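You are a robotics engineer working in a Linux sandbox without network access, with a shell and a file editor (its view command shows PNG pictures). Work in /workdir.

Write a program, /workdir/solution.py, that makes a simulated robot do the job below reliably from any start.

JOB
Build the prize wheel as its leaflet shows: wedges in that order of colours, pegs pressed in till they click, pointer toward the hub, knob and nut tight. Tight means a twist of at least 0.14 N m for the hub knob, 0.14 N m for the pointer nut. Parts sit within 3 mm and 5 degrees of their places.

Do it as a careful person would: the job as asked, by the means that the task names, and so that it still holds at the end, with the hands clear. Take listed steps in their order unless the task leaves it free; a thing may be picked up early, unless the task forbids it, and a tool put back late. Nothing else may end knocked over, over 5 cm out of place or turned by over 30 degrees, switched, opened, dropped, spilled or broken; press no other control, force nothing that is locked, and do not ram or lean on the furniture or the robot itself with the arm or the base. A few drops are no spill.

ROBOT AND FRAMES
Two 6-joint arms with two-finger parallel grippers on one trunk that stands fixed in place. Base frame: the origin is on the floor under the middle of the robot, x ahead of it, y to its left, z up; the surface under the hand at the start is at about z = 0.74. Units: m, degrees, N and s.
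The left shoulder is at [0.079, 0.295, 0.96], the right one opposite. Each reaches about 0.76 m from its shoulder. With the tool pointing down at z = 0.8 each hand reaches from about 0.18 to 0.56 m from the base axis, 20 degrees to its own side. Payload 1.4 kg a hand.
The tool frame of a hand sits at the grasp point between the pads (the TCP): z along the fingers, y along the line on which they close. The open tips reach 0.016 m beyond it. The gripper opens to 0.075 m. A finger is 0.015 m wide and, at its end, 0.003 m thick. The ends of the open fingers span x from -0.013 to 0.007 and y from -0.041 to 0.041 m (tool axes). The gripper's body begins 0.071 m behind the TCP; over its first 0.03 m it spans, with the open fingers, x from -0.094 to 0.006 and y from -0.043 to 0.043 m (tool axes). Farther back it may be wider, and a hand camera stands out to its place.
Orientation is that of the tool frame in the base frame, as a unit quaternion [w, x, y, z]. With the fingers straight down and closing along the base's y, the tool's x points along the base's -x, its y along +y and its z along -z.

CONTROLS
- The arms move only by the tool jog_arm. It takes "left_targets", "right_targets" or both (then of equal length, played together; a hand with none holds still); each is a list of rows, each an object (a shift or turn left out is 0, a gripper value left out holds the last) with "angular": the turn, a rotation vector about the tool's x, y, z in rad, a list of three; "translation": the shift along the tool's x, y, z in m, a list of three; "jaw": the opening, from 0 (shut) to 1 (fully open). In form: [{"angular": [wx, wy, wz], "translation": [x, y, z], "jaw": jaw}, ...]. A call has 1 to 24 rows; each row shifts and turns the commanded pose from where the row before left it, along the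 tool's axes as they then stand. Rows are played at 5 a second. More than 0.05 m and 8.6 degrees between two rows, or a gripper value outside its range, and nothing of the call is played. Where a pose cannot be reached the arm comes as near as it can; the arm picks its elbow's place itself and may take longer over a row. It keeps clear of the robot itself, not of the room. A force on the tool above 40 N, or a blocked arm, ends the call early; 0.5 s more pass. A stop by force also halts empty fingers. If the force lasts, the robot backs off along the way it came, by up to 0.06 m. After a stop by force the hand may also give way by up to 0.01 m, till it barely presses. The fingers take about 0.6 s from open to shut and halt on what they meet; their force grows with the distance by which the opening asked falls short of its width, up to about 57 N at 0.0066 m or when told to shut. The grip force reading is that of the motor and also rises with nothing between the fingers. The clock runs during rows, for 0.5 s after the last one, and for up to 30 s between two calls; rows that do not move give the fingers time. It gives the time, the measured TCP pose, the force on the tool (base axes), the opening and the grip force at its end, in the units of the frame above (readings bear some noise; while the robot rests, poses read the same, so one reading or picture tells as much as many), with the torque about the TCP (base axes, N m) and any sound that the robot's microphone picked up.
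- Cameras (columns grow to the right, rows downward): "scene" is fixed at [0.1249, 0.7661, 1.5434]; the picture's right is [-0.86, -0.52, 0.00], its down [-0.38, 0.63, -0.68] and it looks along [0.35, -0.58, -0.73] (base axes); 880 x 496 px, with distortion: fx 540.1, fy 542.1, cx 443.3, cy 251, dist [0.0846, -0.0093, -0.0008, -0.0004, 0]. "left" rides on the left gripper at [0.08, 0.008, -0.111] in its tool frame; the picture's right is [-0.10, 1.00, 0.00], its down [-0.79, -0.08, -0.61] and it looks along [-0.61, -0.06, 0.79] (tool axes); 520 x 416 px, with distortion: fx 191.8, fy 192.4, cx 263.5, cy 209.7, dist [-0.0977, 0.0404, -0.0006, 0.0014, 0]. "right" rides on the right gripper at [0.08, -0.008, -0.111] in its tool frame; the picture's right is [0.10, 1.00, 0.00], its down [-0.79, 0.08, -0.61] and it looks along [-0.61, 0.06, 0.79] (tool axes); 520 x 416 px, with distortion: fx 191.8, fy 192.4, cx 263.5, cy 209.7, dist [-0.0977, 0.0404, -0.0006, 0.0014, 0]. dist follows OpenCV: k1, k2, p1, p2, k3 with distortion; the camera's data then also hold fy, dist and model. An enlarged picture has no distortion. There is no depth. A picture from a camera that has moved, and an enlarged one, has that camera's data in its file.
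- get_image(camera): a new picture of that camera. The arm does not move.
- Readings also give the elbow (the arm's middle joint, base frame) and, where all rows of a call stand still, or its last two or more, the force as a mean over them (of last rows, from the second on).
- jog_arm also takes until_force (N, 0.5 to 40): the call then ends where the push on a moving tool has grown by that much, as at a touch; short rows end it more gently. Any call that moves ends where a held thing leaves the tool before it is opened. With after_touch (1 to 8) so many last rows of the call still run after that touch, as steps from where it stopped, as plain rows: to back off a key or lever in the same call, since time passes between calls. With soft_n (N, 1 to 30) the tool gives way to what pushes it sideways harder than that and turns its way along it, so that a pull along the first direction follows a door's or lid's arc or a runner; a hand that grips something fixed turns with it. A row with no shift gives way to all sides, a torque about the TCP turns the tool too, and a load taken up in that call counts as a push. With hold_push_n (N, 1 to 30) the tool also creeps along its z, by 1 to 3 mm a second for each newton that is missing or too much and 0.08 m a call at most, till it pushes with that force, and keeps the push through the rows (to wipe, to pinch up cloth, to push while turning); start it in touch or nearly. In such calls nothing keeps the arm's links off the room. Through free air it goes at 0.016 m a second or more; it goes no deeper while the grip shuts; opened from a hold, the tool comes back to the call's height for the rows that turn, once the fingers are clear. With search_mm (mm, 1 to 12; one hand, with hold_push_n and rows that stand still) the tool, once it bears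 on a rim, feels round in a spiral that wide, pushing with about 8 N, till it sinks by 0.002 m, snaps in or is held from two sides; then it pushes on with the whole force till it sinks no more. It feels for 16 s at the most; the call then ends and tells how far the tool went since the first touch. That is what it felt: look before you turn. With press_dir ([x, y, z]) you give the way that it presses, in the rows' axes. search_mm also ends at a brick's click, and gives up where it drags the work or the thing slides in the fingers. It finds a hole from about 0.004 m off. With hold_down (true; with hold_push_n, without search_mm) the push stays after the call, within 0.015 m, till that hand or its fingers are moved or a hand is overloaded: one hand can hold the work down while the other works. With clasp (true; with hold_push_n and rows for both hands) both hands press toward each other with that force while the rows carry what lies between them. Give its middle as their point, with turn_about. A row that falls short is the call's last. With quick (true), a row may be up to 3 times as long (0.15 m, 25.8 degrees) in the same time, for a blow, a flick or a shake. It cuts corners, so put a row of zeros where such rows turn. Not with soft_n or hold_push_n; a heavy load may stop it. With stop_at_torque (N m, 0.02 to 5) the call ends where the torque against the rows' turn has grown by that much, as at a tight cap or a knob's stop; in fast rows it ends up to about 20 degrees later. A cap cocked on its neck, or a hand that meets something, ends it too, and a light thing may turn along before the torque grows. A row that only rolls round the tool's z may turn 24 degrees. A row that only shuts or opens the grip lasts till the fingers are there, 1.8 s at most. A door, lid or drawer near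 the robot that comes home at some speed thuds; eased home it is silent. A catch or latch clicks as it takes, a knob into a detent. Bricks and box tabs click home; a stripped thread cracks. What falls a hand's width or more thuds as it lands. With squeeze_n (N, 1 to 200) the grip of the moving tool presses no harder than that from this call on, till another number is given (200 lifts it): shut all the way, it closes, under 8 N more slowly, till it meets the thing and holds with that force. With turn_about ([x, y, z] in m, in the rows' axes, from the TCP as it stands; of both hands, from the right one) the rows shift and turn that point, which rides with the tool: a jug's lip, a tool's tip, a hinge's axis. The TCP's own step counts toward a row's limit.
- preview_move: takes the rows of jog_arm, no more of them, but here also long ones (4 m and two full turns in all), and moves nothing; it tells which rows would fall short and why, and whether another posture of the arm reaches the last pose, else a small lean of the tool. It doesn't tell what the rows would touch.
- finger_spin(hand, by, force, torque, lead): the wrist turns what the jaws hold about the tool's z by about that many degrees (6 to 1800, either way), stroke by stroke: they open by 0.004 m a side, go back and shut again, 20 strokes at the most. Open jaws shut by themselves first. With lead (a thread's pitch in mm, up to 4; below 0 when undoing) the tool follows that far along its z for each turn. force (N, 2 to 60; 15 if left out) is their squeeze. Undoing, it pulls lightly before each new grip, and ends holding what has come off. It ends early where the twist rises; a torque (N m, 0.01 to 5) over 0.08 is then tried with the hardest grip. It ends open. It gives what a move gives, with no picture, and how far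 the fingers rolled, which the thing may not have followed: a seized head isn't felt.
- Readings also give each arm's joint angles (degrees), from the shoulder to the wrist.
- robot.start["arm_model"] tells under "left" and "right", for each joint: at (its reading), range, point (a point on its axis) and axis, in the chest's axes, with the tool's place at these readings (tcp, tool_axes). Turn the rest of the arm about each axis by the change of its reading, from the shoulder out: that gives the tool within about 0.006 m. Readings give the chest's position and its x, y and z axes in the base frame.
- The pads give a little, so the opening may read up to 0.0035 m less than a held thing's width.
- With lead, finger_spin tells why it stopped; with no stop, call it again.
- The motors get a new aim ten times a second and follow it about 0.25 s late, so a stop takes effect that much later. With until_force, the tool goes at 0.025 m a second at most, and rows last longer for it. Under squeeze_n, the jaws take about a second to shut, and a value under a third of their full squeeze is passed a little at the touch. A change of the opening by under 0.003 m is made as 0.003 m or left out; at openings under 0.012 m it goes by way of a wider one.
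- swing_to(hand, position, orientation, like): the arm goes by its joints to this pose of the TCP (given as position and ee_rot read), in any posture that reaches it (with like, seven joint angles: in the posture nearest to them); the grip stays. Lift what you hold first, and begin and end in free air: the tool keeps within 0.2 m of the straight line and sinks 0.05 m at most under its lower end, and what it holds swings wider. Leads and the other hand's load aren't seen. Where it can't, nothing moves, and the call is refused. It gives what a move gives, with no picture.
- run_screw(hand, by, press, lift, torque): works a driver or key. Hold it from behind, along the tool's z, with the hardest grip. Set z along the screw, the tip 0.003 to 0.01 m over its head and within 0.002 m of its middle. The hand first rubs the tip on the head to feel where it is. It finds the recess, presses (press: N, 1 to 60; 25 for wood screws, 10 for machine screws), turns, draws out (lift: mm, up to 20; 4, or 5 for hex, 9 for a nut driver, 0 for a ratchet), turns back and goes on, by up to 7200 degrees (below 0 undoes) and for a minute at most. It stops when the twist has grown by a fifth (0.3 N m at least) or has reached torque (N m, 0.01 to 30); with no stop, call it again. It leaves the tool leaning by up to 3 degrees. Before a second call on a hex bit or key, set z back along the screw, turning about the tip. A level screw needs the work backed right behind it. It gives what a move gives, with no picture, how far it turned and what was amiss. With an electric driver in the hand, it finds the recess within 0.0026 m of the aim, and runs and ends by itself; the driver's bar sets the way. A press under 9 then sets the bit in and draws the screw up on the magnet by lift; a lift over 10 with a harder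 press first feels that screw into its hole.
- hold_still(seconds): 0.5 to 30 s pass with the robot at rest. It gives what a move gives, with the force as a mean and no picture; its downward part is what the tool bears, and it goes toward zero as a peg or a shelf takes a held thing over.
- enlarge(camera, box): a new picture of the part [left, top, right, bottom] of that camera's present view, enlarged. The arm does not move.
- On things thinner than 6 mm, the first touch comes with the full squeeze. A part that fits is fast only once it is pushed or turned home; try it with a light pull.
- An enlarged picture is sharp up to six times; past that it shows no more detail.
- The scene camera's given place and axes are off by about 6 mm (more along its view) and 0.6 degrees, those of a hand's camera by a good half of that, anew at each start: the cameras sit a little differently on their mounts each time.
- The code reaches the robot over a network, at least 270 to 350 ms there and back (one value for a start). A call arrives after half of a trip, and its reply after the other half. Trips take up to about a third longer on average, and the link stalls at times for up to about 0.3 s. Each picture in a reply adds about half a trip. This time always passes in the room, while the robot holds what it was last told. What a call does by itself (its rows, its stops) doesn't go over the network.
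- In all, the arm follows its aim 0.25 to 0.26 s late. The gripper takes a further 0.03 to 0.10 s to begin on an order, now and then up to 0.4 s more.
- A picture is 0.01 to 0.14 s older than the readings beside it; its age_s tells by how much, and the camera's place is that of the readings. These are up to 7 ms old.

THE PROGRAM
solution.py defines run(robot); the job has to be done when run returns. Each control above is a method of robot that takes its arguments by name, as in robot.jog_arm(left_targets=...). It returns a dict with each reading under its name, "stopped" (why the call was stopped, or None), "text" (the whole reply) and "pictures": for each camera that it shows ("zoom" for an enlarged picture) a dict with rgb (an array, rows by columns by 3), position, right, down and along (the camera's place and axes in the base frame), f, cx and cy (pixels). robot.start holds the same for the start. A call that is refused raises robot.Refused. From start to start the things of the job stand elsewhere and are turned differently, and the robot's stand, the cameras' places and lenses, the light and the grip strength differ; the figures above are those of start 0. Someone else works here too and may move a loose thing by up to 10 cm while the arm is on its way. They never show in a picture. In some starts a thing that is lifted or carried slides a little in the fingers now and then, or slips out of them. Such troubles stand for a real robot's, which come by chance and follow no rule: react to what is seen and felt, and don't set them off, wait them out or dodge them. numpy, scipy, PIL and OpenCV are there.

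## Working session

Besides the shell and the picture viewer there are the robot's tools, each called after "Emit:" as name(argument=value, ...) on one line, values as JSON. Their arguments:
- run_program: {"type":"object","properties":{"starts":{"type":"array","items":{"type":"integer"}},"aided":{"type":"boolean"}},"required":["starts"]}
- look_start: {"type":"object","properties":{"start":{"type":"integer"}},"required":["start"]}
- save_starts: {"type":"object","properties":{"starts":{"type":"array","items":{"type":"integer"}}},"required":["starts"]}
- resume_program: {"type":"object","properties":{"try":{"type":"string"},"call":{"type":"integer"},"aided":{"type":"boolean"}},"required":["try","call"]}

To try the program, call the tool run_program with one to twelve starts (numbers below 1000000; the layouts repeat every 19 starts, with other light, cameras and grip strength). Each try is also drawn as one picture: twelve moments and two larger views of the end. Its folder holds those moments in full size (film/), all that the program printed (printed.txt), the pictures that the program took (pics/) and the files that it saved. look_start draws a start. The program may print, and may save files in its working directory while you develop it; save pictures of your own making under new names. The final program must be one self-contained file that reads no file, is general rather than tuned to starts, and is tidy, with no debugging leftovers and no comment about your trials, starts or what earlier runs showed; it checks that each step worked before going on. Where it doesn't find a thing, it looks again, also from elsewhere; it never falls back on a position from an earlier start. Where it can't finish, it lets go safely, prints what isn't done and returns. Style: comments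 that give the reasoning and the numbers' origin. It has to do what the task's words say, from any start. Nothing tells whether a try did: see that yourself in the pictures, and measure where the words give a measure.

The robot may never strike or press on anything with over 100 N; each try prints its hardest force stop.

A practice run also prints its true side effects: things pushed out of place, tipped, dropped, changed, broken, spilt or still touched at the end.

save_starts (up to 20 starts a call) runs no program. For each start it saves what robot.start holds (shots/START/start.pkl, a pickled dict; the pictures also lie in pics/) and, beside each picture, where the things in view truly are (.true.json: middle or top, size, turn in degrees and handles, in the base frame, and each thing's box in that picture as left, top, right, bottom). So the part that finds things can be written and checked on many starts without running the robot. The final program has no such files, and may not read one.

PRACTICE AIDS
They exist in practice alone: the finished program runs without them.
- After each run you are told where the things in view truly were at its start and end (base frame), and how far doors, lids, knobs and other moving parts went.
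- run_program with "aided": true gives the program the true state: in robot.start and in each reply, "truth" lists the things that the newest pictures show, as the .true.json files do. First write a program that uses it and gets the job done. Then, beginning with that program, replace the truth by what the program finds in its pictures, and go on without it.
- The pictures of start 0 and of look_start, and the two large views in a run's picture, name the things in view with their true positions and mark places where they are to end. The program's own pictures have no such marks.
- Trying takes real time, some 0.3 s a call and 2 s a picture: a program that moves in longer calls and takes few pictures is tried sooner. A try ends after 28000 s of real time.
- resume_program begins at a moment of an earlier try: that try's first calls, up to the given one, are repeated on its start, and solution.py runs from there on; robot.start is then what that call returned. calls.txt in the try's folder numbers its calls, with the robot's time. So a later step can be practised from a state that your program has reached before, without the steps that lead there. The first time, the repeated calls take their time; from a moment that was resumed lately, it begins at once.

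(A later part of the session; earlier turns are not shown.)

```bash
cd /workdir/dev; wc -l src/*.py; cat src/00_head.py src/10_chain.py src/20_arm.py
```

```text
   113 src/00_head.py
    96 src/10_chain.py
   254 src/20_arm.py
   108 src/30_calib.py
   101 src/40_shapes.py
    62 src/42_parts.py
   120 src/44_kinds.py
   115 src/45_fit.py
   236 src/50_find.py
    71 src/55_bench.py
   122 src/60_plan.py
   225 src/62_model.py
   271 src/70_hands.py
   225 src/75_fitting.py
    96 src/78_review.py
   210 src/80_job.py
  2425 total
"""Builds the prize wheel of the leaflet with two soft arms and their hand cameras."""
import collections
import functools
import itertools

import cv2
import numpy as np
import scipy.ndimage
import scipy.sparse
import scipy.sparse.csgraph
from scipy.spatial import ConvexHull
from scipy.spatial.transform import Rotation

MM = 1e-3
DEG = np.pi / 180
UP = np.array([0.0, 0.0, 1.0])
SIDES = ("left", "right")


class Trouble(Exception):
    """A step went wrong in a way that a fresh look and another attempt may mend."""


# ---------------------------------------------------------------------------------------------
# Frames. A pose is a 4 x 4 matrix; most helpers also take stacks of them.
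# ---------------------------------------------------------------------------------------------

def turn(axis, angle):
    """Pose that turns by angle about x, y or z (axis 0, 1 or 2)."""
    angle = np.asarray(angle, float)
    pose = np.tile(np.eye(4), angle.shape + (1, 1))
    i, j = (axis + 1) % 3, (axis + 2) % 3
    pose[..., i, i] = pose[..., j, j] = np.cos(angle)
    pose[..., j, i] = np.sin(angle)
    pose[..., i, j] = -np.sin(angle)
    return pose


def shift(x=0.0, y=0.0, z=0.0):
    offset = np.stack(np.broadcast_arrays(x, y, z), -1)
    pose = np.tile(np.eye(4), offset.shape[:-1] + (1, 1))
    pose[..., :3, 3] = offset
    return pose


def upright(point, yaw=0.0):
    point = np.asarray(point, float)
    return shift(point[..., 0], point[..., 1], point[..., 2]) @ turn(2, yaw)


def rigid(rotation_vector, offset):
    pose = shift(*offset)
    pose[:3, :3] = Rotation.from_rotvec(rotation_vector).as_matrix()
    return pose


def nudged(pose, step):
    """The pose turned about its own origin by step[:3] and shifted by step[3:], in base axes."""
    result = rigid(step[:3], pose[:3, 3] + step[3:])
    result[:3, :3] = result[:3, :3] @ pose[:3, :3]
    return result


def difference(pose, other):
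    """The step that nudges other into pose."""
    spin = Rotation.from_matrix(pose[:3, :3] @ other[:3, :3].T).as_rotvec()
    return np.r_[spin, pose[:3, 3] - other[:3, 3]]


def inverse(pose):
    return np.linalg.inv(pose)


def carry(pose, points):
    return points @ np.swapaxes(pose[..., :3, :3], -1, -2) + pose[..., None, :3, 3]


def place_of(pose):
    return pose[..., :3, 3]


def yaw_of(pose):
    return np.arctan2(pose[..., 1, 0], pose[..., 0, 0])


def lean_of(pose):
    return np.arccos(np.clip(pose[..., 2, 2], -1, 1))


def wrap(angle, period=2 * np.pi):
    return (angle + period / 2) % period - period / 2


def length(vectors):
    return np.sqrt(np.einsum("...i,...i->...", vectors, vectors))


def unit(vectors):
    return vectors / np.maximum(length(vectors), 1e-12)[..., None]


def apart(a, b):
    """Distance of two points as seen from above."""
    return length(np.asarray(a)[..., :2] - np.asarray(b)[..., :2])


def cross_matrix(vectors):
    return np.cross(np.eye(3), vectors[..., None, :])


def hand_pose(point, heading, tilt):
    """Tool at point, fingers down, then tilted so that they point forward along heading."""
    return upright(point, heading) @ turn(1, np.pi - np.asarray(tilt))
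# ---------------------------------------------------------------------------------------------
# The arm's geometry
# ---------------------------------------------------------------------------------------------

LEAST_BEND = 12 * DEG    # with an elbow any straighter, a millimetre of reach takes whole degrees


class Chain:
    """Closed-form kinematics of one arm, with its lengths taken from robot.start["arm_model"].

    Joints: heading, shoulder, elbow, wrist pitch, wrist swing, roll. They are signed alike for both
    arms (the readings are mirrored), and the swing is zero when the hand is straight.
    Poses are given in the table's frame, whose z is zero on the table; seat is the base frame in it.
    """

    seat = shift(z=-0.74)

    def __init__(self, start, side):
        model = start["arm_model"][side]
        point, axis = np.array(model["point"]), np.array(model["axis"])
        chest = np.array(start["chest position"])
        self.mirror = axis[0, 2]
        self.base = chest + [point[0, 0], point[0, 1], point[1, 2]]
        self.shoulder = apart(point[1], point[0])
        self.upper = length(point[3] - point[1])
        forearm = point[4] - point[3]
        self.fore = length(forearm)
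        self.crook = (model["at"][1] + model["at"][3]) * DEG - np.arccos(forearm[2] / self.fore)
        wrist = point[5] + axis[5] * np.dot(point[6] - point[5], axis[5])
        self.wrist = length(wrist - point[4])
        self.tool = np.array(model["tool_axes"]) @ (model["tcp"] - wrist)
        self.limits = np.sort([self.signed(ends) for ends in np.transpose(model["range"])], axis=0)
        tool = shift(*(chest + model["tcp"]))
        tool[:3, :3] = Rotation.from_matrix(np.transpose(model["tool_axes"])).as_matrix()
        self.mount = inverse(tool) @ camera_pose(start["pictures"][side])

    def signed(self, readings):
        a = np.asarray(readings) * DEG
        return np.array([self.mirror * a[0], a[1], a[3], a[4],
                         self.mirror * (a[5] - np.pi / 2), self.mirror * a[6]])

    def links(self, q):
        """The frame of each joint, and last that of the tool."""
        q = np.moveaxis(np.asarray(q), -1, 0)
        steps = (self.seat @ shift(*self.base) @ turn(2, q[0]), shift(self.shoulder) @ turn(1, q[1]),
                 shift(z=self.upper) @ turn(1, q[2] - self.crook),
                 shift(z=self.fore) @ turn(1, q[3] + self.crook),
                 shift(z=self.wrist) @ turn(0, q[4]), turn(2, q[5]), shift(*self.tool))
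        return list(itertools.accumulate(steps, np.matmul))

    def pose(self, q):
        return self.links(q)[-1]

    def jacobian(self, q, point):
        """Rows: turn and shift of a point that rides on the hand; columns: joints."""
        frames = self.links(q)
        axes = np.array([frame[:3, k] for frame, k in zip(frames, (2, 1, 1, 1, 0, 2))])
        arms = point - np.array([place_of(frame) for frame in frames[:6]])
        return np.hstack([axes, np.cross(axes, arms)]).T

    def joints(self, pose, least_bend=0.0):
        """Elbow-up joints for a pose; one beyond its reach is pointed at, with the least bend."""
        pose = inverse(self.seat) @ pose
        centre = place_of(pose) - pose[..., :3, :3] @ self.tool - self.base
        heading = np.arctan2(centre[..., 1], centre[..., 0])
        local = turn(2, -heading) @ pose
        pitch = np.arctan2(local[..., 0, 2], local[..., 2, 2]) % (2 * np.pi)
        out = length(centre[..., :2]) - self.shoulder - self.wrist * np.sin(pitch)
        high = centre[..., 2] - self.wrist * np.cos(pitch)
        cosine = (out ** 2 + high ** 2 - self.upper ** 2 - self.fore ** 2) / (2 * self.upper * self.fore)
        bend = np.arccos(np.clip(cosine, -1, np.cos(least_bend)))
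        shoulder = np.arctan2(out, high) - np.arctan2(self.fore * np.sin(bend),
                                                      self.upper + self.fore * np.cos(bend))
        elbow = bend + self.crook
        return np.stack([heading, shoulder, elbow, pitch - shoulder - elbow,
                         -np.arcsin(np.clip(local[..., 1, 2], -1, 1)),
                         np.arctan2(local[..., 1, 0], local[..., 1, 1])], -1)

    def steps(self, start, end, stride):
        """Joint angles along the way, at most stride apart (a turn of 8 degrees counts as 45 mm)."""
        poses = self.pose(np.linspace(start, end, 9))
        moves = np.array([difference(b, a) for a, b in zip(poses, poses[1:])])
        far = 8 * max(length(moves[:, 3:]).max(), length(moves[:, :3]).max() * 45 * MM / (8 * DEG))
        return np.linspace(start, end, int(far / stride) + 2)[1:]

    def slack(self, q):
        """Angle left to the nearest joint limit, or to the least bend of the elbow."""
        room = np.minimum(q - self.limits[0], self.limits[1] - q).min(-1)
        return np.minimum(room, q[..., 2] - self.crook - LEAST_BEND)


def camera_pose(picture):
    pose = shift(*picture["position"])
    axes = np.transpose([picture["right"], picture["down"], picture["along"]])
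    pose[:3, :3] = Rotation.from_matrix(axes).as_matrix()
    return pose
# ---------------------------------------------------------------------------------------------
# One arm: where it truly is, and how to get it somewhere in spite of its friction
# ---------------------------------------------------------------------------------------------

# Joint properties, heading to roll, measured on this robot by slow ramps and by pressing on the table.
STIFFNESS = np.array([80.0, 80, 80, 10, 10, 10])                      # N m per rad
DRAG = np.array([0.2, 0.75, 0.55, 0.38, 0.4, 0.38]) * DEG           # lag behind a steady command
BACKLASH = np.array([0.135, 0.025, 0.01, 0.02, 0.04, 0.035]) * DEG    # half the play the motor misses
# Unknown at each start: six joint zeros, the camera's turn and shift on its mount, two wrist sags.
FLAW_SPREAD = np.r_[[1.5 * DEG] * 6, [0.5 * DEG] * 3, [3 * MM] * 3, [0.2 * DEG] * 2]
SAG = np.array([0.5, 0.75]) * DEG          # droop of wrist pitch and swing with the hand held level
FULL_GAP = 0.075
ROW_GRAIN = np.array([[0.01 * DEG], [0.1 * MM]])
# Just enough to break each joint loose; shoulder and elbow go opposite ways, which moves the hand least.
# The heading joint is left out: after a shake there is no telling where it stands within its play.
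SHAKE = np.outer(np.r_[np.linspace(2, 0.5, 11) * (-1) ** np.arange(11), 0], [0, 1, -0.7, -0.45, 0.45, 0.4]) * DEG


class Arm:
    """Keeps the commanded pose, the motor angles and the calibration of one arm."""

    def __init__(self, robot, side):
        self.robot, self.side = robot, side
        self.chain = Chain(robot.start, side)
        self.lens = robot.start["pictures"][side]
        self.flaws = np.zeros(len(FLAW_SPREAD))
        self.play = np.zeros(6)      # where the links stand within their backlash
        self.trim = np.zeros(6)      # learnt turn and shift by which the hand sags under its command
        self.tip = np.zeros(3)       # the point of the hand, or of its load, that has to be exact
        self.motors = None
        self.table_shade = None
        self.heard = ""
        self.shunned = []            # joint angles at which something went wrong
        self.take_reading(robot.start)
        self.command = self.read_pose

    def take_reading(self, reply):
        value = {key[len(self.side) + 1:]: v for key, v in reply.items() if key.startswith(self.side)}
        self.reply, self.gap = reply, value["finger_gap"]
        self.heard += reply.get("heard") or ""
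        if reply.get("heard") or reply.get("stopped"): note('HEARD/STOP', reply.get("heard"), reply.get("stopped"))  # dev
        self.force, self.moment = np.array(value["contact_force"]), np.array(value["moment"])
        self.read_pose = shift(*value["position"])
        self.read_pose[:3, :3] = Rotation.from_quat(np.roll(value["ee_rot"], -1)).as_matrix()
        self.read_pose = self.chain.seat @ self.read_pose
        # Angles, position and orientation are each rounded; weighted together they are finer.
        q = self.chain.signed(value["joint angles"])
        pose = self.chain.pose(q)
        weight = 1 / np.r_[[0.05 * DEG] * 3, [0.1 * MM] * 3, [0.04 * DEG] * 6]
        system = np.vstack([self.chain.jacobian(q, place_of(pose)), np.eye(6)])
        misfit = np.r_[difference(self.read_pose, pose), np.zeros(6)]
        q = q + np.linalg.lstsq(system * weight[:, None], misfit * weight, rcond=None)[0]
        if self.motors is not None:
            self.play = np.clip(self.play - (q - self.motors), -BACKLASH, BACKLASH)
        self.motors = q

    def bend(self, q, flaws=None):
        """True joint angles less the motors' readings, backlash apart."""
        flaws = self.flaws if flaws is None else flaws
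        pitch = q[1] + q[2] + q[3]
        lever = np.array([np.sin(pitch), np.cos(pitch) * np.sin(q[4])])
        return flaws[:6] + np.r_[0, 0, 0, (SAG + flaws[12:]) * lever, 0]

    @property
    def joints(self):
        return self.motors + self.play + self.bend(self.motors)

    @property
    def pose(self):
        return self.chain.pose(self.joints)

    @property
    def berth(self):
        """Where the hand waits, out of the other one's way."""
        side = np.sign(self.chain.base[1])
        return hand_pose([0.25, 0.42 * side, 0.25], 0.3 * side, 0.0)

    def mount(self, flaws=None):
        flaws = self.flaws if flaws is None else flaws
        return self.chain.mount @ rigid(flaws[6:9], flaws[9:12])

    def reseat(self, correction):
        self.chain.seat, self.command = correction @ self.chain.seat, correction @ self.command

    def slack(self, q):
        return np.minimum(self.chain.slack(q), self.chain.slack(q - self.flaws[:6]))

    def aim(self, q, way=0.0):
        """The command that leaves the true joints at q when they arrive moving this way (-1 to 1)."""
        return q - self.bend(q) + way * (DRAG + BACKLASH) - (1 - np.abs(way)) * self.play

    def send(self, commands, jaw=None, **options):
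        """Plays commanded joint angles, a row each (more where the step is too long for one)."""
        rows, last = [], self.command
        for pose in self.chain.pose(np.array(commands)):
            step = difference(nudged(pose, self.trim), last)
            count = int(max(length(step[3:]) / 0.048, length(step[:3]) / (8.3 * DEG))) + 1
            for _ in range(count):
                # The robot rounds each row to 0.01 degrees and 0.1 mm, which would add up unnoticed.
                angular, translation = np.round(step.reshape(2, 3) @ last[:3, :3] / count / ROW_GRAIN) * ROW_GRAIN
                rows.append({"angular": angular.tolist(), "translation": translation.tolist()})
                last = last @ rigid(angular, translation)
        if jaw is not None:    # a row that does nothing but move the fingers lasts till they are there
            rows += [{}] * ("squeeze_n" in options)
            rows[-1 if "squeeze_n" in options else 0]["jaw"] = float(np.clip(jaw / FULL_GAP, 0, 1))
        for first in range(0, len(rows), 24):
            self.take_reading(self.robot.jog_arm(**{self.side + "_targets": rows[first:first + 24]},
                                                 **options))
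            if self.reply["stopped"] or "out of reach" in self.reply["text"]:
                note('TEXT', [line for line in self.reply["text"].splitlines() if not line.startswith(("left_", "right_", "chest"))])  # dev
                self.command = self.read_pose
                raise Trouble(f"the {self.side} arm was stopped at {self.reply['t']:.0f} s: {self.reply['stopped'] or 'out of reach'}")
        self.command = last

    def line(self, start, end, stride):
        """Joint angles along the straight line between two tool poses, held within the limits."""
        step = difference(end, start)
        shares = np.linspace(0, 1, int(max(length(step[3:]), 0.2 * length(step[:3])) / stride) + 2)
        q = self.chain.joints(np.array([nudged(start, step * share) for share in shares[1:]]), LEAST_BEND)
        return np.clip(q, *(self.chain.limits + [[3 * DEG], [-3 * DEG]]))

    def sweep(self, waypoints, jaw=None):
        """Through these true joint angles at travelling speed."""
        commands = [self.aim(self.joints)]
        for q in waypoints:
            commands += list(self.chain.steps(commands[-1], self.aim(q), 40 * MM))
        # The last row is split and repeated, so that the arm is at rest when the call ends.
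        commands[-1:] = [0.3 * commands[-2] + 0.7 * commands[-1], commands[-1], commands[-1]]
        self.send(commands[1:], jaw)

    def spare_heading(self, path):
        """The same places for the tip, with the heading joint left where it is if the wrist can
        make up for that. Its play is 2 mm at the hand, and does no harm as long as it rests."""
        stay = self.joints[0] - path[:, :1]
        if np.abs(stay).max() > 0.7 * DEG:
            return path
        effect = self.chain.jacobian(path[-1], carry(self.chain.pose(path[-1]), self.tip[None])[0])
        effect[:3] *= 0.01
        return path + stay * np.r_[1, -np.linalg.lstsq(effect[:, 1:], effect[:, 0], rcond=None)[0]]

    def give(self, push):
        """How far the joints yield when the tip pushes down with this force."""
        return -push * self.chain.jacobian(self.joints, carry(self.pose, self.tip[None])[0])[5] / STIFFNESS

    def glide(self, pose, stride=7 * MM, push=0.0, **options):
        """Along a straight line; each command leads its joint by as much as friction holds it back."""
        path = np.vstack([self.joints, self.spare_heading(self.line(self.pose, pose, stride))])
        path[1:] += self.give(push)
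        way = np.clip((path[-1] - path[0]) / (0.5 * DEG), -1, 1)
        path = [*path[1:-1], *(path[-1] + share * (path[-2] - path[-1]) for share in (0.5, 0.2, 0))]
        self.send([self.aim(q, way) for q in path], **options)
        note('  glide', way, (path[-1] - self.joints) / DEG, level=2)  # dev

    def follow(self, poses, push=0.0):
        """Through tool poses a row apart, on a curve along which joints may change their direction."""
        path = self.chain.joints(poses)
        way = np.clip(np.gradient(path, axis=0) / (0.08 * DEG), -1, 1)
        self.send([self.aim(q + self.give(push), w) for q, w in zip(path, way)])

    def settle(self, pose, tolerance, arc=UP):
        """Brings the tip over its place, or onto the arc that leads down to it. Stuck joints move only
        in jumps of some 3 mm, but a fading shake leaves each within 0.2 degrees of where its motor pulls it."""
        for gain in (0.85, 0.6, 0.4, 0.4, 0.3, 0.3):
            q = self.spare_heading(self.chain.joints(pose, LEAST_BEND)[None])[0]
            self.send(self.aim(q, np.eye(6)[0] * np.sign(np.round(q[0] - self.joints[0], 4))) + SHAKE)
            sag = difference(self.chain.pose(np.r_[(self.joints[0] + q[0]) / 2, q[1:]]), self.pose)
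            limit = np.repeat([4 * DEG, 25 * MM], 3)
            self.trim = np.clip(self.trim + gain * sag, -limit, limit)
            miss = (carry(self.pose, self.tip[None]) - carry(pose, self.tip[None]))[0]
            note('settle', miss / MM, 'trim', self.trim[:3] / DEG, self.trim[3:] / MM, level=1 + (tolerance > .005))  # dev
            if length(miss - miss[2] * arc) < tolerance and abs(miss[2]) < 2.2 * MM + tolerance:
                return

    def grip(self, gap, squeeze=200):
        """Opens or shuts the fingers, with the arm's springs let down so that it does not jump."""
        self.send([self.aim(self.joints)], jaw=gap, squeeze_n=squeeze)

    def picture(self, around=None):
        """The whole view, or an enlargement of the part of it that holds these points."""
        if around is None:
            raw = self.robot.get_image(camera=self.side)["pictures"][self.side]
        else:
            pixels = Picture(self.lens, self.pose @ self.mount()).project(around)
            size = np.array(self.lens["rgb"].shape[1::-1])
            low, high = np.clip([pixels.min(0), pixels.max(0)], 0, size)
            # Past six times an enlargement shows no more detail.
            half = size / 2 * np.clip(((high - low) / size).max(), 1 / 6, 1)
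            middle = np.clip((low + high) / 2, half, size - half)
            box = [int(v) for v in np.r_[middle - half, middle + half]]
            raw = self.robot.enlarge(camera=self.side, box=box)["pictures"]["zoom"]
        picture = Picture(raw, None)
        picture.arm, picture.play, picture.gap = self, self.play, self.gap
        picture.motors = self.chain.joints(self.chain.seat @ camera_pose(raw) @ inverse(self.chain.mount))
        picture.locate()
        return picture


class Picture:
    """A picture with its lens and the calibrated place of its camera."""

    def __init__(self, raw, pose):
        self.rgb, self.pose = np.asarray(raw["rgb"]), pose
        self.focal = np.array([raw["f"], raw.get("fy", raw["f"])])
        self.centre = np.array([raw["cx"], raw["cy"]]) - 0.5    # OpenCV counts from pixel middles
        self.distortion = np.array(raw.get("dist", np.zeros(5)), float)
        self.size = np.array(self.rgb.shape[1::-1])

    def locate(self, extra=0.0):
        self.joints = self.motors + self.play + self.arm.bend(self.motors) + extra
        self.tool = self.arm.chain.pose(self.joints)
        self.pose = self.tool @ self.arm.mount()

    @property
    def hand(self):
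        return hand_shape(round(self.gap / MM))

    def slopes(self):
        """Along columns and rows, of each colour; the root evens out dark and bright parts."""
        tone = cv2.GaussianBlur(np.sqrt(self.rgb.astype(np.float32) + 8), (0, 0), 0.9)
        return [cv2.Sobel(tone, cv2.CV_32F, 1 - k, k, scale=1 / 8) for k in (0, 1)]

    def labels(self):
        return colour_labels(self)

    def project(self, points):
        local = (points - place_of(self.pose)) @ self.pose[:3, :3]
        flat = local[..., :2] / np.maximum(local[..., 2:], 1e-3)
        if self.distortion.any():
            k1, k2, p1, p2, _ = self.distortion
            flat = np.clip(flat, -3, 3)
            x, y = flat[..., 0], flat[..., 1]
            r2 = x * x + y * y
            radial = 1 + k1 * r2 + k2 * r2 * r2
            flat = np.stack([x * radial + 2 * p1 * x * y + p2 * (r2 + 2 * x * x),
                             y * radial + p1 * (r2 + 2 * y * y) + 2 * p2 * x * y], -1)
        return flat * self.focal + self.centre

    def undistort(self, pixels):
        flat = ((np.asarray(pixels, float) - self.centre) / self.focal).reshape(-1, 1, 2)
        until = (cv2.TERM_CRITERIA_COUNT, 30, 0)
        return cv2.undistortPointsIter(flat, np.eye(3), self.distortion, None, None, until)[:, 0]

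    def rays(self, pixels):
        flat = self.undistort(pixels)
        return unit(np.c_[flat, np.ones(len(flat))]) @ self.pose[:3, :3].T

    def on_level(self, pixels, height):
        rays, eye = self.rays(pixels), place_of(self.pose)
        return eye + rays * (height - eye[2]) / np.minimum(rays[:, 2:], -1e-3)

    def shows(self, pixels, border=2):
        return ((pixels >= border) & (pixels <= self.size - 1 - border)).all(-1)
```

```bash
cd /workdir/dev; cat src/40_shapes.py src/42_parts.py src/44_kinds.py
```

```text
# ---------------------------------------------------------------------------------------------
# Shapes, as unions of convex solids. They serve both for seeing and for keeping clear.
# ---------------------------------------------------------------------------------------------

def along_lines(starts, ends, spacing):
    """Points spread along line segments, and for each the number of its segment."""
    counts = np.maximum(np.rint(length(ends - starts) / spacing), 1).astype(int)
    line = np.repeat(np.arange(len(counts)), counts)
    share = (np.arange(len(line)) - np.repeat(np.cumsum(counts) - counts, counts) + 0.5) / counts[line]
    return starts[line] + share[:, None] * (ends - starts)[line], line


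class Solid:
    """The convex hull of corners given in millimetres."""

    def __init__(self, corners, drawn=True):
        hull = ConvexHull(np.asarray(corners, float) * MM)
        self.corners, self.drawn = hull.points[hull.vertices], drawn
        self.planes = hull.equations[np.unique(hull.equations.round(5), axis=0, return_index=True)[1]]
        face, corner = np.nonzero(hull.neighbors > np.arange(len(hull.simplices))[:, None])
        ends = hull.points[hull.simplices[face[:, None], (corner[:, None] + [1, 2]) % 3]]
        normals = hull.equations[np.c_[face, hull.neighbors[face, corner]], :3]
        bent = (normals[:, 0] * normals[:, 1]).sum(1) < 1 - 1e-6
        self.edges = np.concatenate([ends, normals], 1)[bent]    # start, end, two face normals

    def distance(self, points):
        """Negative inside; outside it errs on the small side."""
        return (points @ self.planes[:, :3].T + self.planes[:, 3]).max(-1)

    def hides(self, points, eye, margin):
        """Whether the solid, grown by margin, lies between each point and the eye."""
        outside = points @ self.planes[:, :3].T + self.planes[:, 3] - margin
        rate = (eye - points) @ self.planes[:, :3].T
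        crossing = -outside / np.where(np.abs(rate) < 1e-12, 1e-12, rate)
        enters = np.where(rate < 0, crossing, 0).max(1, initial=0)
        return enters < np.where(rate >= 0, crossing, 1).min(1, initial=1)


class Shape:
    """Solids, and the rims of holes in their top faces (closed lines, in millimetres)."""

    def __init__(self, solids, rims=(), coloured=None):
        self.solids, self.coloured = solids, coloured or solids
        self.corners = np.vstack([solid.corners for solid in solids])
        self.size = length(np.ptp(self.corners, axis=0))
        self.rims = [np.asarray(rim, float) * MM for rim in rims]

    def outline(self):
        """Points on every line that may show: place, direction, normals of the two faces, length."""
        lines = [solid.edges for solid in self.solids if solid.drawn]
        owner = np.repeat([k for k, solid in enumerate(self.solids) if solid.drawn], list(map(len, lines)))
        for rim in self.rims:
            ends = np.stack([rim, np.roll(rim, 1, axis=0)], 1)
            lines.append(np.concatenate([ends, np.tile([UP, [0, 0, 0]], (len(rim), 1, 1))], 1))
        lines = np.vstack(lines)
        owner = np.r_[owner, np.full(len(lines) - len(owner), -1)]
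        points, line = along_lines(lines[:, 0], lines[:, 1], np.clip(self.size / 70, 0.7 * MM, 2 * MM))
        keep = np.ones(len(points), bool)
        for k, solid in enumerate(self.solids):    # seams within the union do not show
            keep &= (solid.distance(points) > 0.05 * MM) | (owner[line] == k) | (owner[line] < 0)
        line = line[keep]
        return points[keep], unit(lines[line, 1] - lines[line, 0]), lines[line, 2:]

    def visible_outline(self, eye):
        """Points and directions of the silhouette and of the sharp edges, for an eye in own axes."""
        points, directions, normals = self.outline
        facing = np.einsum("nkj,nj->nk", normals, unit(eye - points))
        sharp = (normals[:, 0] * normals[:, 1]).sum(1) < np.cos(55 * DEG)
        keep = (facing.max(1) > 0) & (sharp | (facing.min(1) < 0))
        points, directions = points[keep], directions[keep]
        keep = ~self.hides(points, eye, -0.1 * MM)
        return points[keep], directions[keep]

    def hides(self, points, eye, margin):
        return np.any([solid.hides(points, eye, margin) for solid in self.solids], axis=0)

    def distance(self, points):
        return np.min([solid.distance(points) for solid in self.solids], axis=0)


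def joined(parts):
    """The shape of several parts that move as one, in the axes of the first."""
    members = [(part.shape, inverse(parts[0].pose) @ part.pose) for part in parts]
    return Shape([Solid(carry(pose, solid.corners) / MM) for shape, pose in members for solid in shape.solids],
                 [carry(pose, rim) / MM for shape, pose in members for rim in shape.rims])


def circle(radius, z, x=0.0, y=0.0, sides=32):
    angle = np.arange(sides) * 2 * np.pi / sides
    return np.c_[x + radius * np.cos(angle), y + radius * np.sin(angle), np.full(sides, z)]


def lathe(*profile, x=0.0, sides=32, drawn=True):
    """Solid of revolution from (radius, height) pairs."""
    return Solid(np.vstack([circle(radius, z, x, 0.0, sides) for radius, z in profile]), drawn)


def mirrored(half, *heights):
    """Corners of an outline that is symmetric about x, at each height."""
    return np.array([[x, sign * y, z] for z in heights for sign in (1, -1) for x, y in half[::sign]])
# The parts, measured in enlarged pictures. Each has its origin under the middle of its hole.
def ring(radius, bore, height, coloured=None):
    return Shape([lathe((radius, 0), (radius, height), sides=48)], [circle(bore, height)], coloured)


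def sixfold(corners):
    return [carry(turn(2, k * 60 * DEG), np.asarray(corners, float)) for k in range(6)]


BEARING = ring(16, 5.45, 12, [lathe((16, 11.9), (16, 12))])    # its bright steel side mirrors the table
COLLAR = ring(12, 5.45, 10)
POST = ring(10.5, 6.05, 60)
RIB = carry(turn(2, 30 * DEG), mirrored([(30, 0.45), (79, 0.45)], 12, 17))
DISC = Shape([lathe((80, 0), (80, 12), sides=96), lathe((14, 12), (14, 32)), *map(Solid, sixfold(RIB))],
             [circle(5.3, 32)] + sixfold(circle(4.3, 12, x=62)))
WEDGE = Shape([Solid(mirrored([(-32, 15.3), (8.1, 38.4), (13.6, 26), (16.9, 13.2), (18, 0)], 0, 12))],
              [circle(4.8, 12)])
PEG = Shape([lathe((2.6, 0), (4, 2.6), (4, 22)), lathe((7, 21), (7, 34), (6.6, 35.5), (5.5, 36.6), (4, 37))])
POINTER = Shape([Solid(mirrored([(-50, 0), (-22, 14)], 0, 10)), Solid(mirrored([(-23, 8.1), (10, 8.1)], 0, 10))],
                [mirrored([(-4.4, 4.4), (4.4, 4.4)], 10)])
KNOB = Shape([lathe((9, 0), (9, 14)), lathe((15.2, 13), (15.2, 23.3), (9.1, 28.5), sides=10)],
             [circle(9.1, 28.5, sides=10), circle(15.2, 23.3, sides=10)])
NUT = Shape([lathe((7, 0), (7, 8)), lathe((10.5, 7), (10.5, 19.5))], [circle(3.2, 19.5)])

# The stand has its origin under the axle and its x toward the square rod.
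ROD_X = 102.5
STAND_PLATE = np.array([(-70, 48), (-68.1, 55), (-63, 60.1), (-56, 62), (65.1, 62), (69.7, 61.2), (73.8, 58.9),
                        (116.8, 24.5), (120.6, 19.6), (122, 13.6)])
STAND = Shape([Solid(np.vstack([mirrored(STAND_PLATE, 2.5, 18.5),
                                mirrored(STAND_PLATE * [0.984, 0.976] + [0.4, 0], 20)])),
               lathe((5, 20), (5, 73.5), (4.1, 74.5), sides=24), lathe((3.8, 73.5), (3.8, 82.5), (3, 84.5), sides=24),
               Solid(np.vstack([mirrored([(ROD_X - 4, 4), (ROD_X + 4, 4)], 20, 86.7),
                                mirrored([(ROD_X - 3, 3), (ROD_X + 3, 3)], 88.5)])),
               lathe((2.8, 87.5), (2.8, 98.5), (2, 100), x=ROD_X, sides=24)],
              [mirrored(STAND_PLATE * [0.995, 0.993] + [0.1, 0], 19.5)])
# The room that the whole takes up when it is built.
FINISHED = Shape(STAND.solids + [lathe((80, 30), (80, 57)), lathe((69, 57), (69, 73)), lathe((16, 57), (16, 104)),
                                 lathe((11, 20), (11, 110), x=ROD_X)])


def box(x, y, z):
    return Solid(list(itertools.product(x, y, z)))


FLOOR = Shape([box((-50, 50), (-50, 50), (-30, -3))])    # hides what stands in a hole


@functools.lru_cache(maxsize=None)
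def hand_shape(gap_mm):
    """The hand in tool axes, measured in the other hand's pictures. The fingers come first."""
    # Sections of a finger: z, x of its slanting edge, thickness.
    sections = [(16, -4.5, 3), (-10, -29, 7.7), (-36, -54, 17.5), (-48, -72, 23), (-66, -72, 25)]
    fingers = [Solid([(x, sign * (gap_mm / 2 + y), z) for z, edge, thick in pair
                      for x in (edge, 7.5) for y in (-0.5, thick - 0.5)])
               for pair in zip(sections, sections[1:]) for sign in (1, -1)]
    return Shape(fingers + [box((-98, -70), (-gap_mm / 2 - 25, gap_mm / 2 + 25), (-50, -66)),
                            box((-100, 8), (-47, 47), (-64, -110)), lathe((30, -92), (30, -205), x=-44, sides=12)])


# What the hand's camera cannot see of the hand: itself, its bracket and the wrist motor.
HAND_BACK = [box((72, 102), (-22, 22), (-103, -134)), box((8, 75), (-12, 12), (-112, -134)),
             box((-140, -44), (-32, 32), (-135, -200))]
# Tool poses in a part's axes, each with the width of the part between the fingers.
Grips = collections.namedtuple("Grips", "tools widths")
AROUND, ALONG, ACROSS = range(0, 360, 15), (0, 180), (90, 270)
BITE_POINT = 9 * MM    # so far beyond the TCP the pads' overlap with a flat part is centred
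# Degrees. Past -35 the hand's body would meet the table, past 51 its camera.
TILTS = (-28, -20, -10, 0, 8, 16, 24, 31, 37, 42)
ROUGH_TILTS = (-20, 0, 20, 34, 42, 46, 50, 53)


def grips_at(bites, tilts, pose=np.eye(4), skews=(0,)):
    """A bite is (x, y, height of the fingertips, width, headings), in millimetres and degrees in the
    axes of the table on which the part lies at pose; the fingers close across the heading."""
    x, y, tip, width, heading, tilt, skew = np.transpose(
        [(*np.multiply(bite[:4], MM), *np.multiply([heading, tilt, skew], DEG))
         for bite in bites for heading in bite[4] for tilt in tilts for skew in (skews if bite[4] is ALONG else [0])])
    corners = np.array([[7.3, 15.5], [-4.5, 16]]) * MM - [0, BITE_POINT]    # of a fingertip
    drop = (corners @ [np.sin(tilt), np.cos(tilt)]).max(0)
    short = 4 * MM * (tilt > 48 * DEG)    # at the very end of its reach, the hand uses the tips' upper corners
    tools = (upright(np.c_[x, y, tip + drop], heading + skew) @ shift(-short)
             @ hand_pose(np.zeros(3), 0.0, tilt) @ shift(z=-BITE_POINT))
    return Grips(inverse(pose) @ tools, width / np.cos(skew) + 14 * MM * np.abs(np.tan(skew)))


class Rest:
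    """A way of lying on the table, and how the fingers can take the part then.

    The firm grips are for fitting it. The rough ones only fetch it from far off or out of a corner;
    a slim part that is taken askew swings square as the fingers close.
    """

    def __init__(self, bites, pose=np.eye(4), spare_bites=(), tilts=TILTS):
        self.pose, self.upright, self.hanging = pose, pose[2, 2] > 0.99, pose[2, 3] < 0
        self.firm = grips_at(bites, tilts, pose)
        self.rough, self.squared = (grips_at([*bites, *spare_bites], ROUGH_TILTS, pose, skews)
                                    for skews in ((0, 22, -22, 42, -42), (0,) * 5))


def lying(height, middle, slope=0.0):
    """A round part on its side: the point this far up its axis is at that height."""
    return shift(z=height * MM) @ turn(1, (90 + slope) * DEG) @ shift(z=-middle * MM)


class Part:
    """One piece of the kit. period is the turn about its z that maps it onto itself (0: any)."""

    def __init__(self, name, shape, colour, period, rests):
        self.name, self.shape, self.colour, self.period, self.rests = name, shape, colour, period, rests
        self.pose = None       # where it is, or None while that is not known or it is held
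        self.rest = rests[0]
        self.fitted = False    # whether it is in its place on the stand
        self.fast = False      # whether a peg has clicked, or a thread is tight
        self.strokes = 0       # given to its thread so far
        self.last_seen = None
        self.sought = 0        # searches that were in vain

    def lose(self, place=None):
        self.last_seen = place_of(self.pose) if place is None else place
        self.pose, self.fitted, self.fast, self.strokes = None, False, False, 0

    @property
    def done(self):
        return self.fitted and (self.fast or self.shape not in (PEG, KNOB, NUT))

    @property
    def footing(self):
        """The upright frame on the floor under it."""
        up = self.rest.pose[2, :3]
        # A round part on its side may have rolled; that makes no difference.
        spin = 0.0 if self.rest.upright else np.arctan2(*self.pose[2, 1::-1]) - np.arctan2(up[1], up[0])
        frame = self.pose @ turn(2, spin) @ inverse(self.rest.pose)
        return upright(place_of(frame), yaw_of(frame))

    def lay(self, pose):
        """Takes this pose, without the small errors that would have it lean or sink into the table."""
        self.pose = pose
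        square = self.footing @ self.rest.pose
        if square[:3, 2] @ pose[:3, 2] > np.cos(3 * DEG):
            self.pose = shift(z=-min(self.footing[2, 3], 0.0)) @ square


# From the leaflet's view from above, anticlockwise, beginning under the pointer.
WEDGE_COLOURS = ("red", "yellow", "blue", "orange", "green", "purple")
# A peg in its hole. At these tilts the soft wrist stands straight over the fingertips.
PEG_HEAD = grips_at([(0, 0, 26, 14, AROUND)], (9, 15))
TURNING = grips_at([(0, 0, 10, 29, AROUND)], (0,))    # stands for knob and nut where only the reach counts
# The hand can turn a toppled knob or nut by 76 degrees; from there it rocks onto its foot by itself.
RIGHTED = shift(z=2.5 * MM) @ turn(1, 14 * DEG)
RACK_TOP = 18 * MM    # the wooden bar for the pegs, whose holes are 14.5 mm deep


def kit():
    """The parts, with the ways in which each can lie on the table, the usual one first."""

    def round_grip(tip, width):
        return Rest([(0, 0, tip, width, AROUND)])

    def threaded(tip, width, middle, top):
        low = width / 2 - 7
        spare = [(0, 0, low, width, ALONG), (top / 2 - middle, 0, low, top, ACROSS)]
        return [round_grip(tip, width), Rest([(0, 0, low, width, (0,))], lying(width / 2, middle), spare, (-28,))]

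    # A wedge is taken between its inner edge and its arc, or between a side and the far corner.
    wedge = [Rest([(-7, 0, 4.5, 50, ACROSS), (-8.5, -9.6, 2.5, 66.6, (30, 210)),
                   (-8.5, 9.6, 2.5, 66.6, (150, 330))])]
    peg = [Rest([(10.5, 0, 2, 14, ALONG)], lying(7, 18.5), [(-7, 0, 2, 8, ALONG), (0, 0, 2, 37, ACROSS)]),
           Rest([(0, 0, 10, 14, AROUND)], shift(z=-14.5 * MM), tilts=(0, 15, 30))]
    post = [round_grip(42, 21),
            Rest([(16, 0, 3, 21, ALONG)], lying(10.5, 30), [(-16, 0, 3, 21, ALONG), (0, 0, 3, 60, ACROSS)])]
    pointer = [Rest([(-4, 0, 2.5, 16.2, ALONG)], spare_bites=[(-20, 0, 2.5, 60, ACROSS)])]
    parts = [Part("stand", STAND, "navy", 360 * DEG, [round_grip(42, 10)]),
             Part("bearing", BEARING, "white", 0, [round_grip(2.5, 32)]),
             Part("disc", DISC, "white", 60 * DEG, [round_grip(19, 28)])]
    parts += [Part(colour + " wedge", WEDGE, colour, 360 * DEG, wedge) for colour in WEDGE_COLOURS]
    parts += [Part(f"peg {k + 1}", PEG, "white", 0, peg) for k in range(6)]
    parts += [Part("collar", COLLAR, "yellow", 0, [round_grip(2.5, 24)]),
              Part("knob", KNOB, "red", 0, threaded(11, 29, 18, 28.5)),
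              Part("post", POST, "black", 0, post),
              Part("pointer", POINTER, "red", 360 * DEG, pointer),
              Part("nut", NUT, "black", 0, threaded(7, 21, 13, 19.5))]
    return {part.name: part for part in parts}
```

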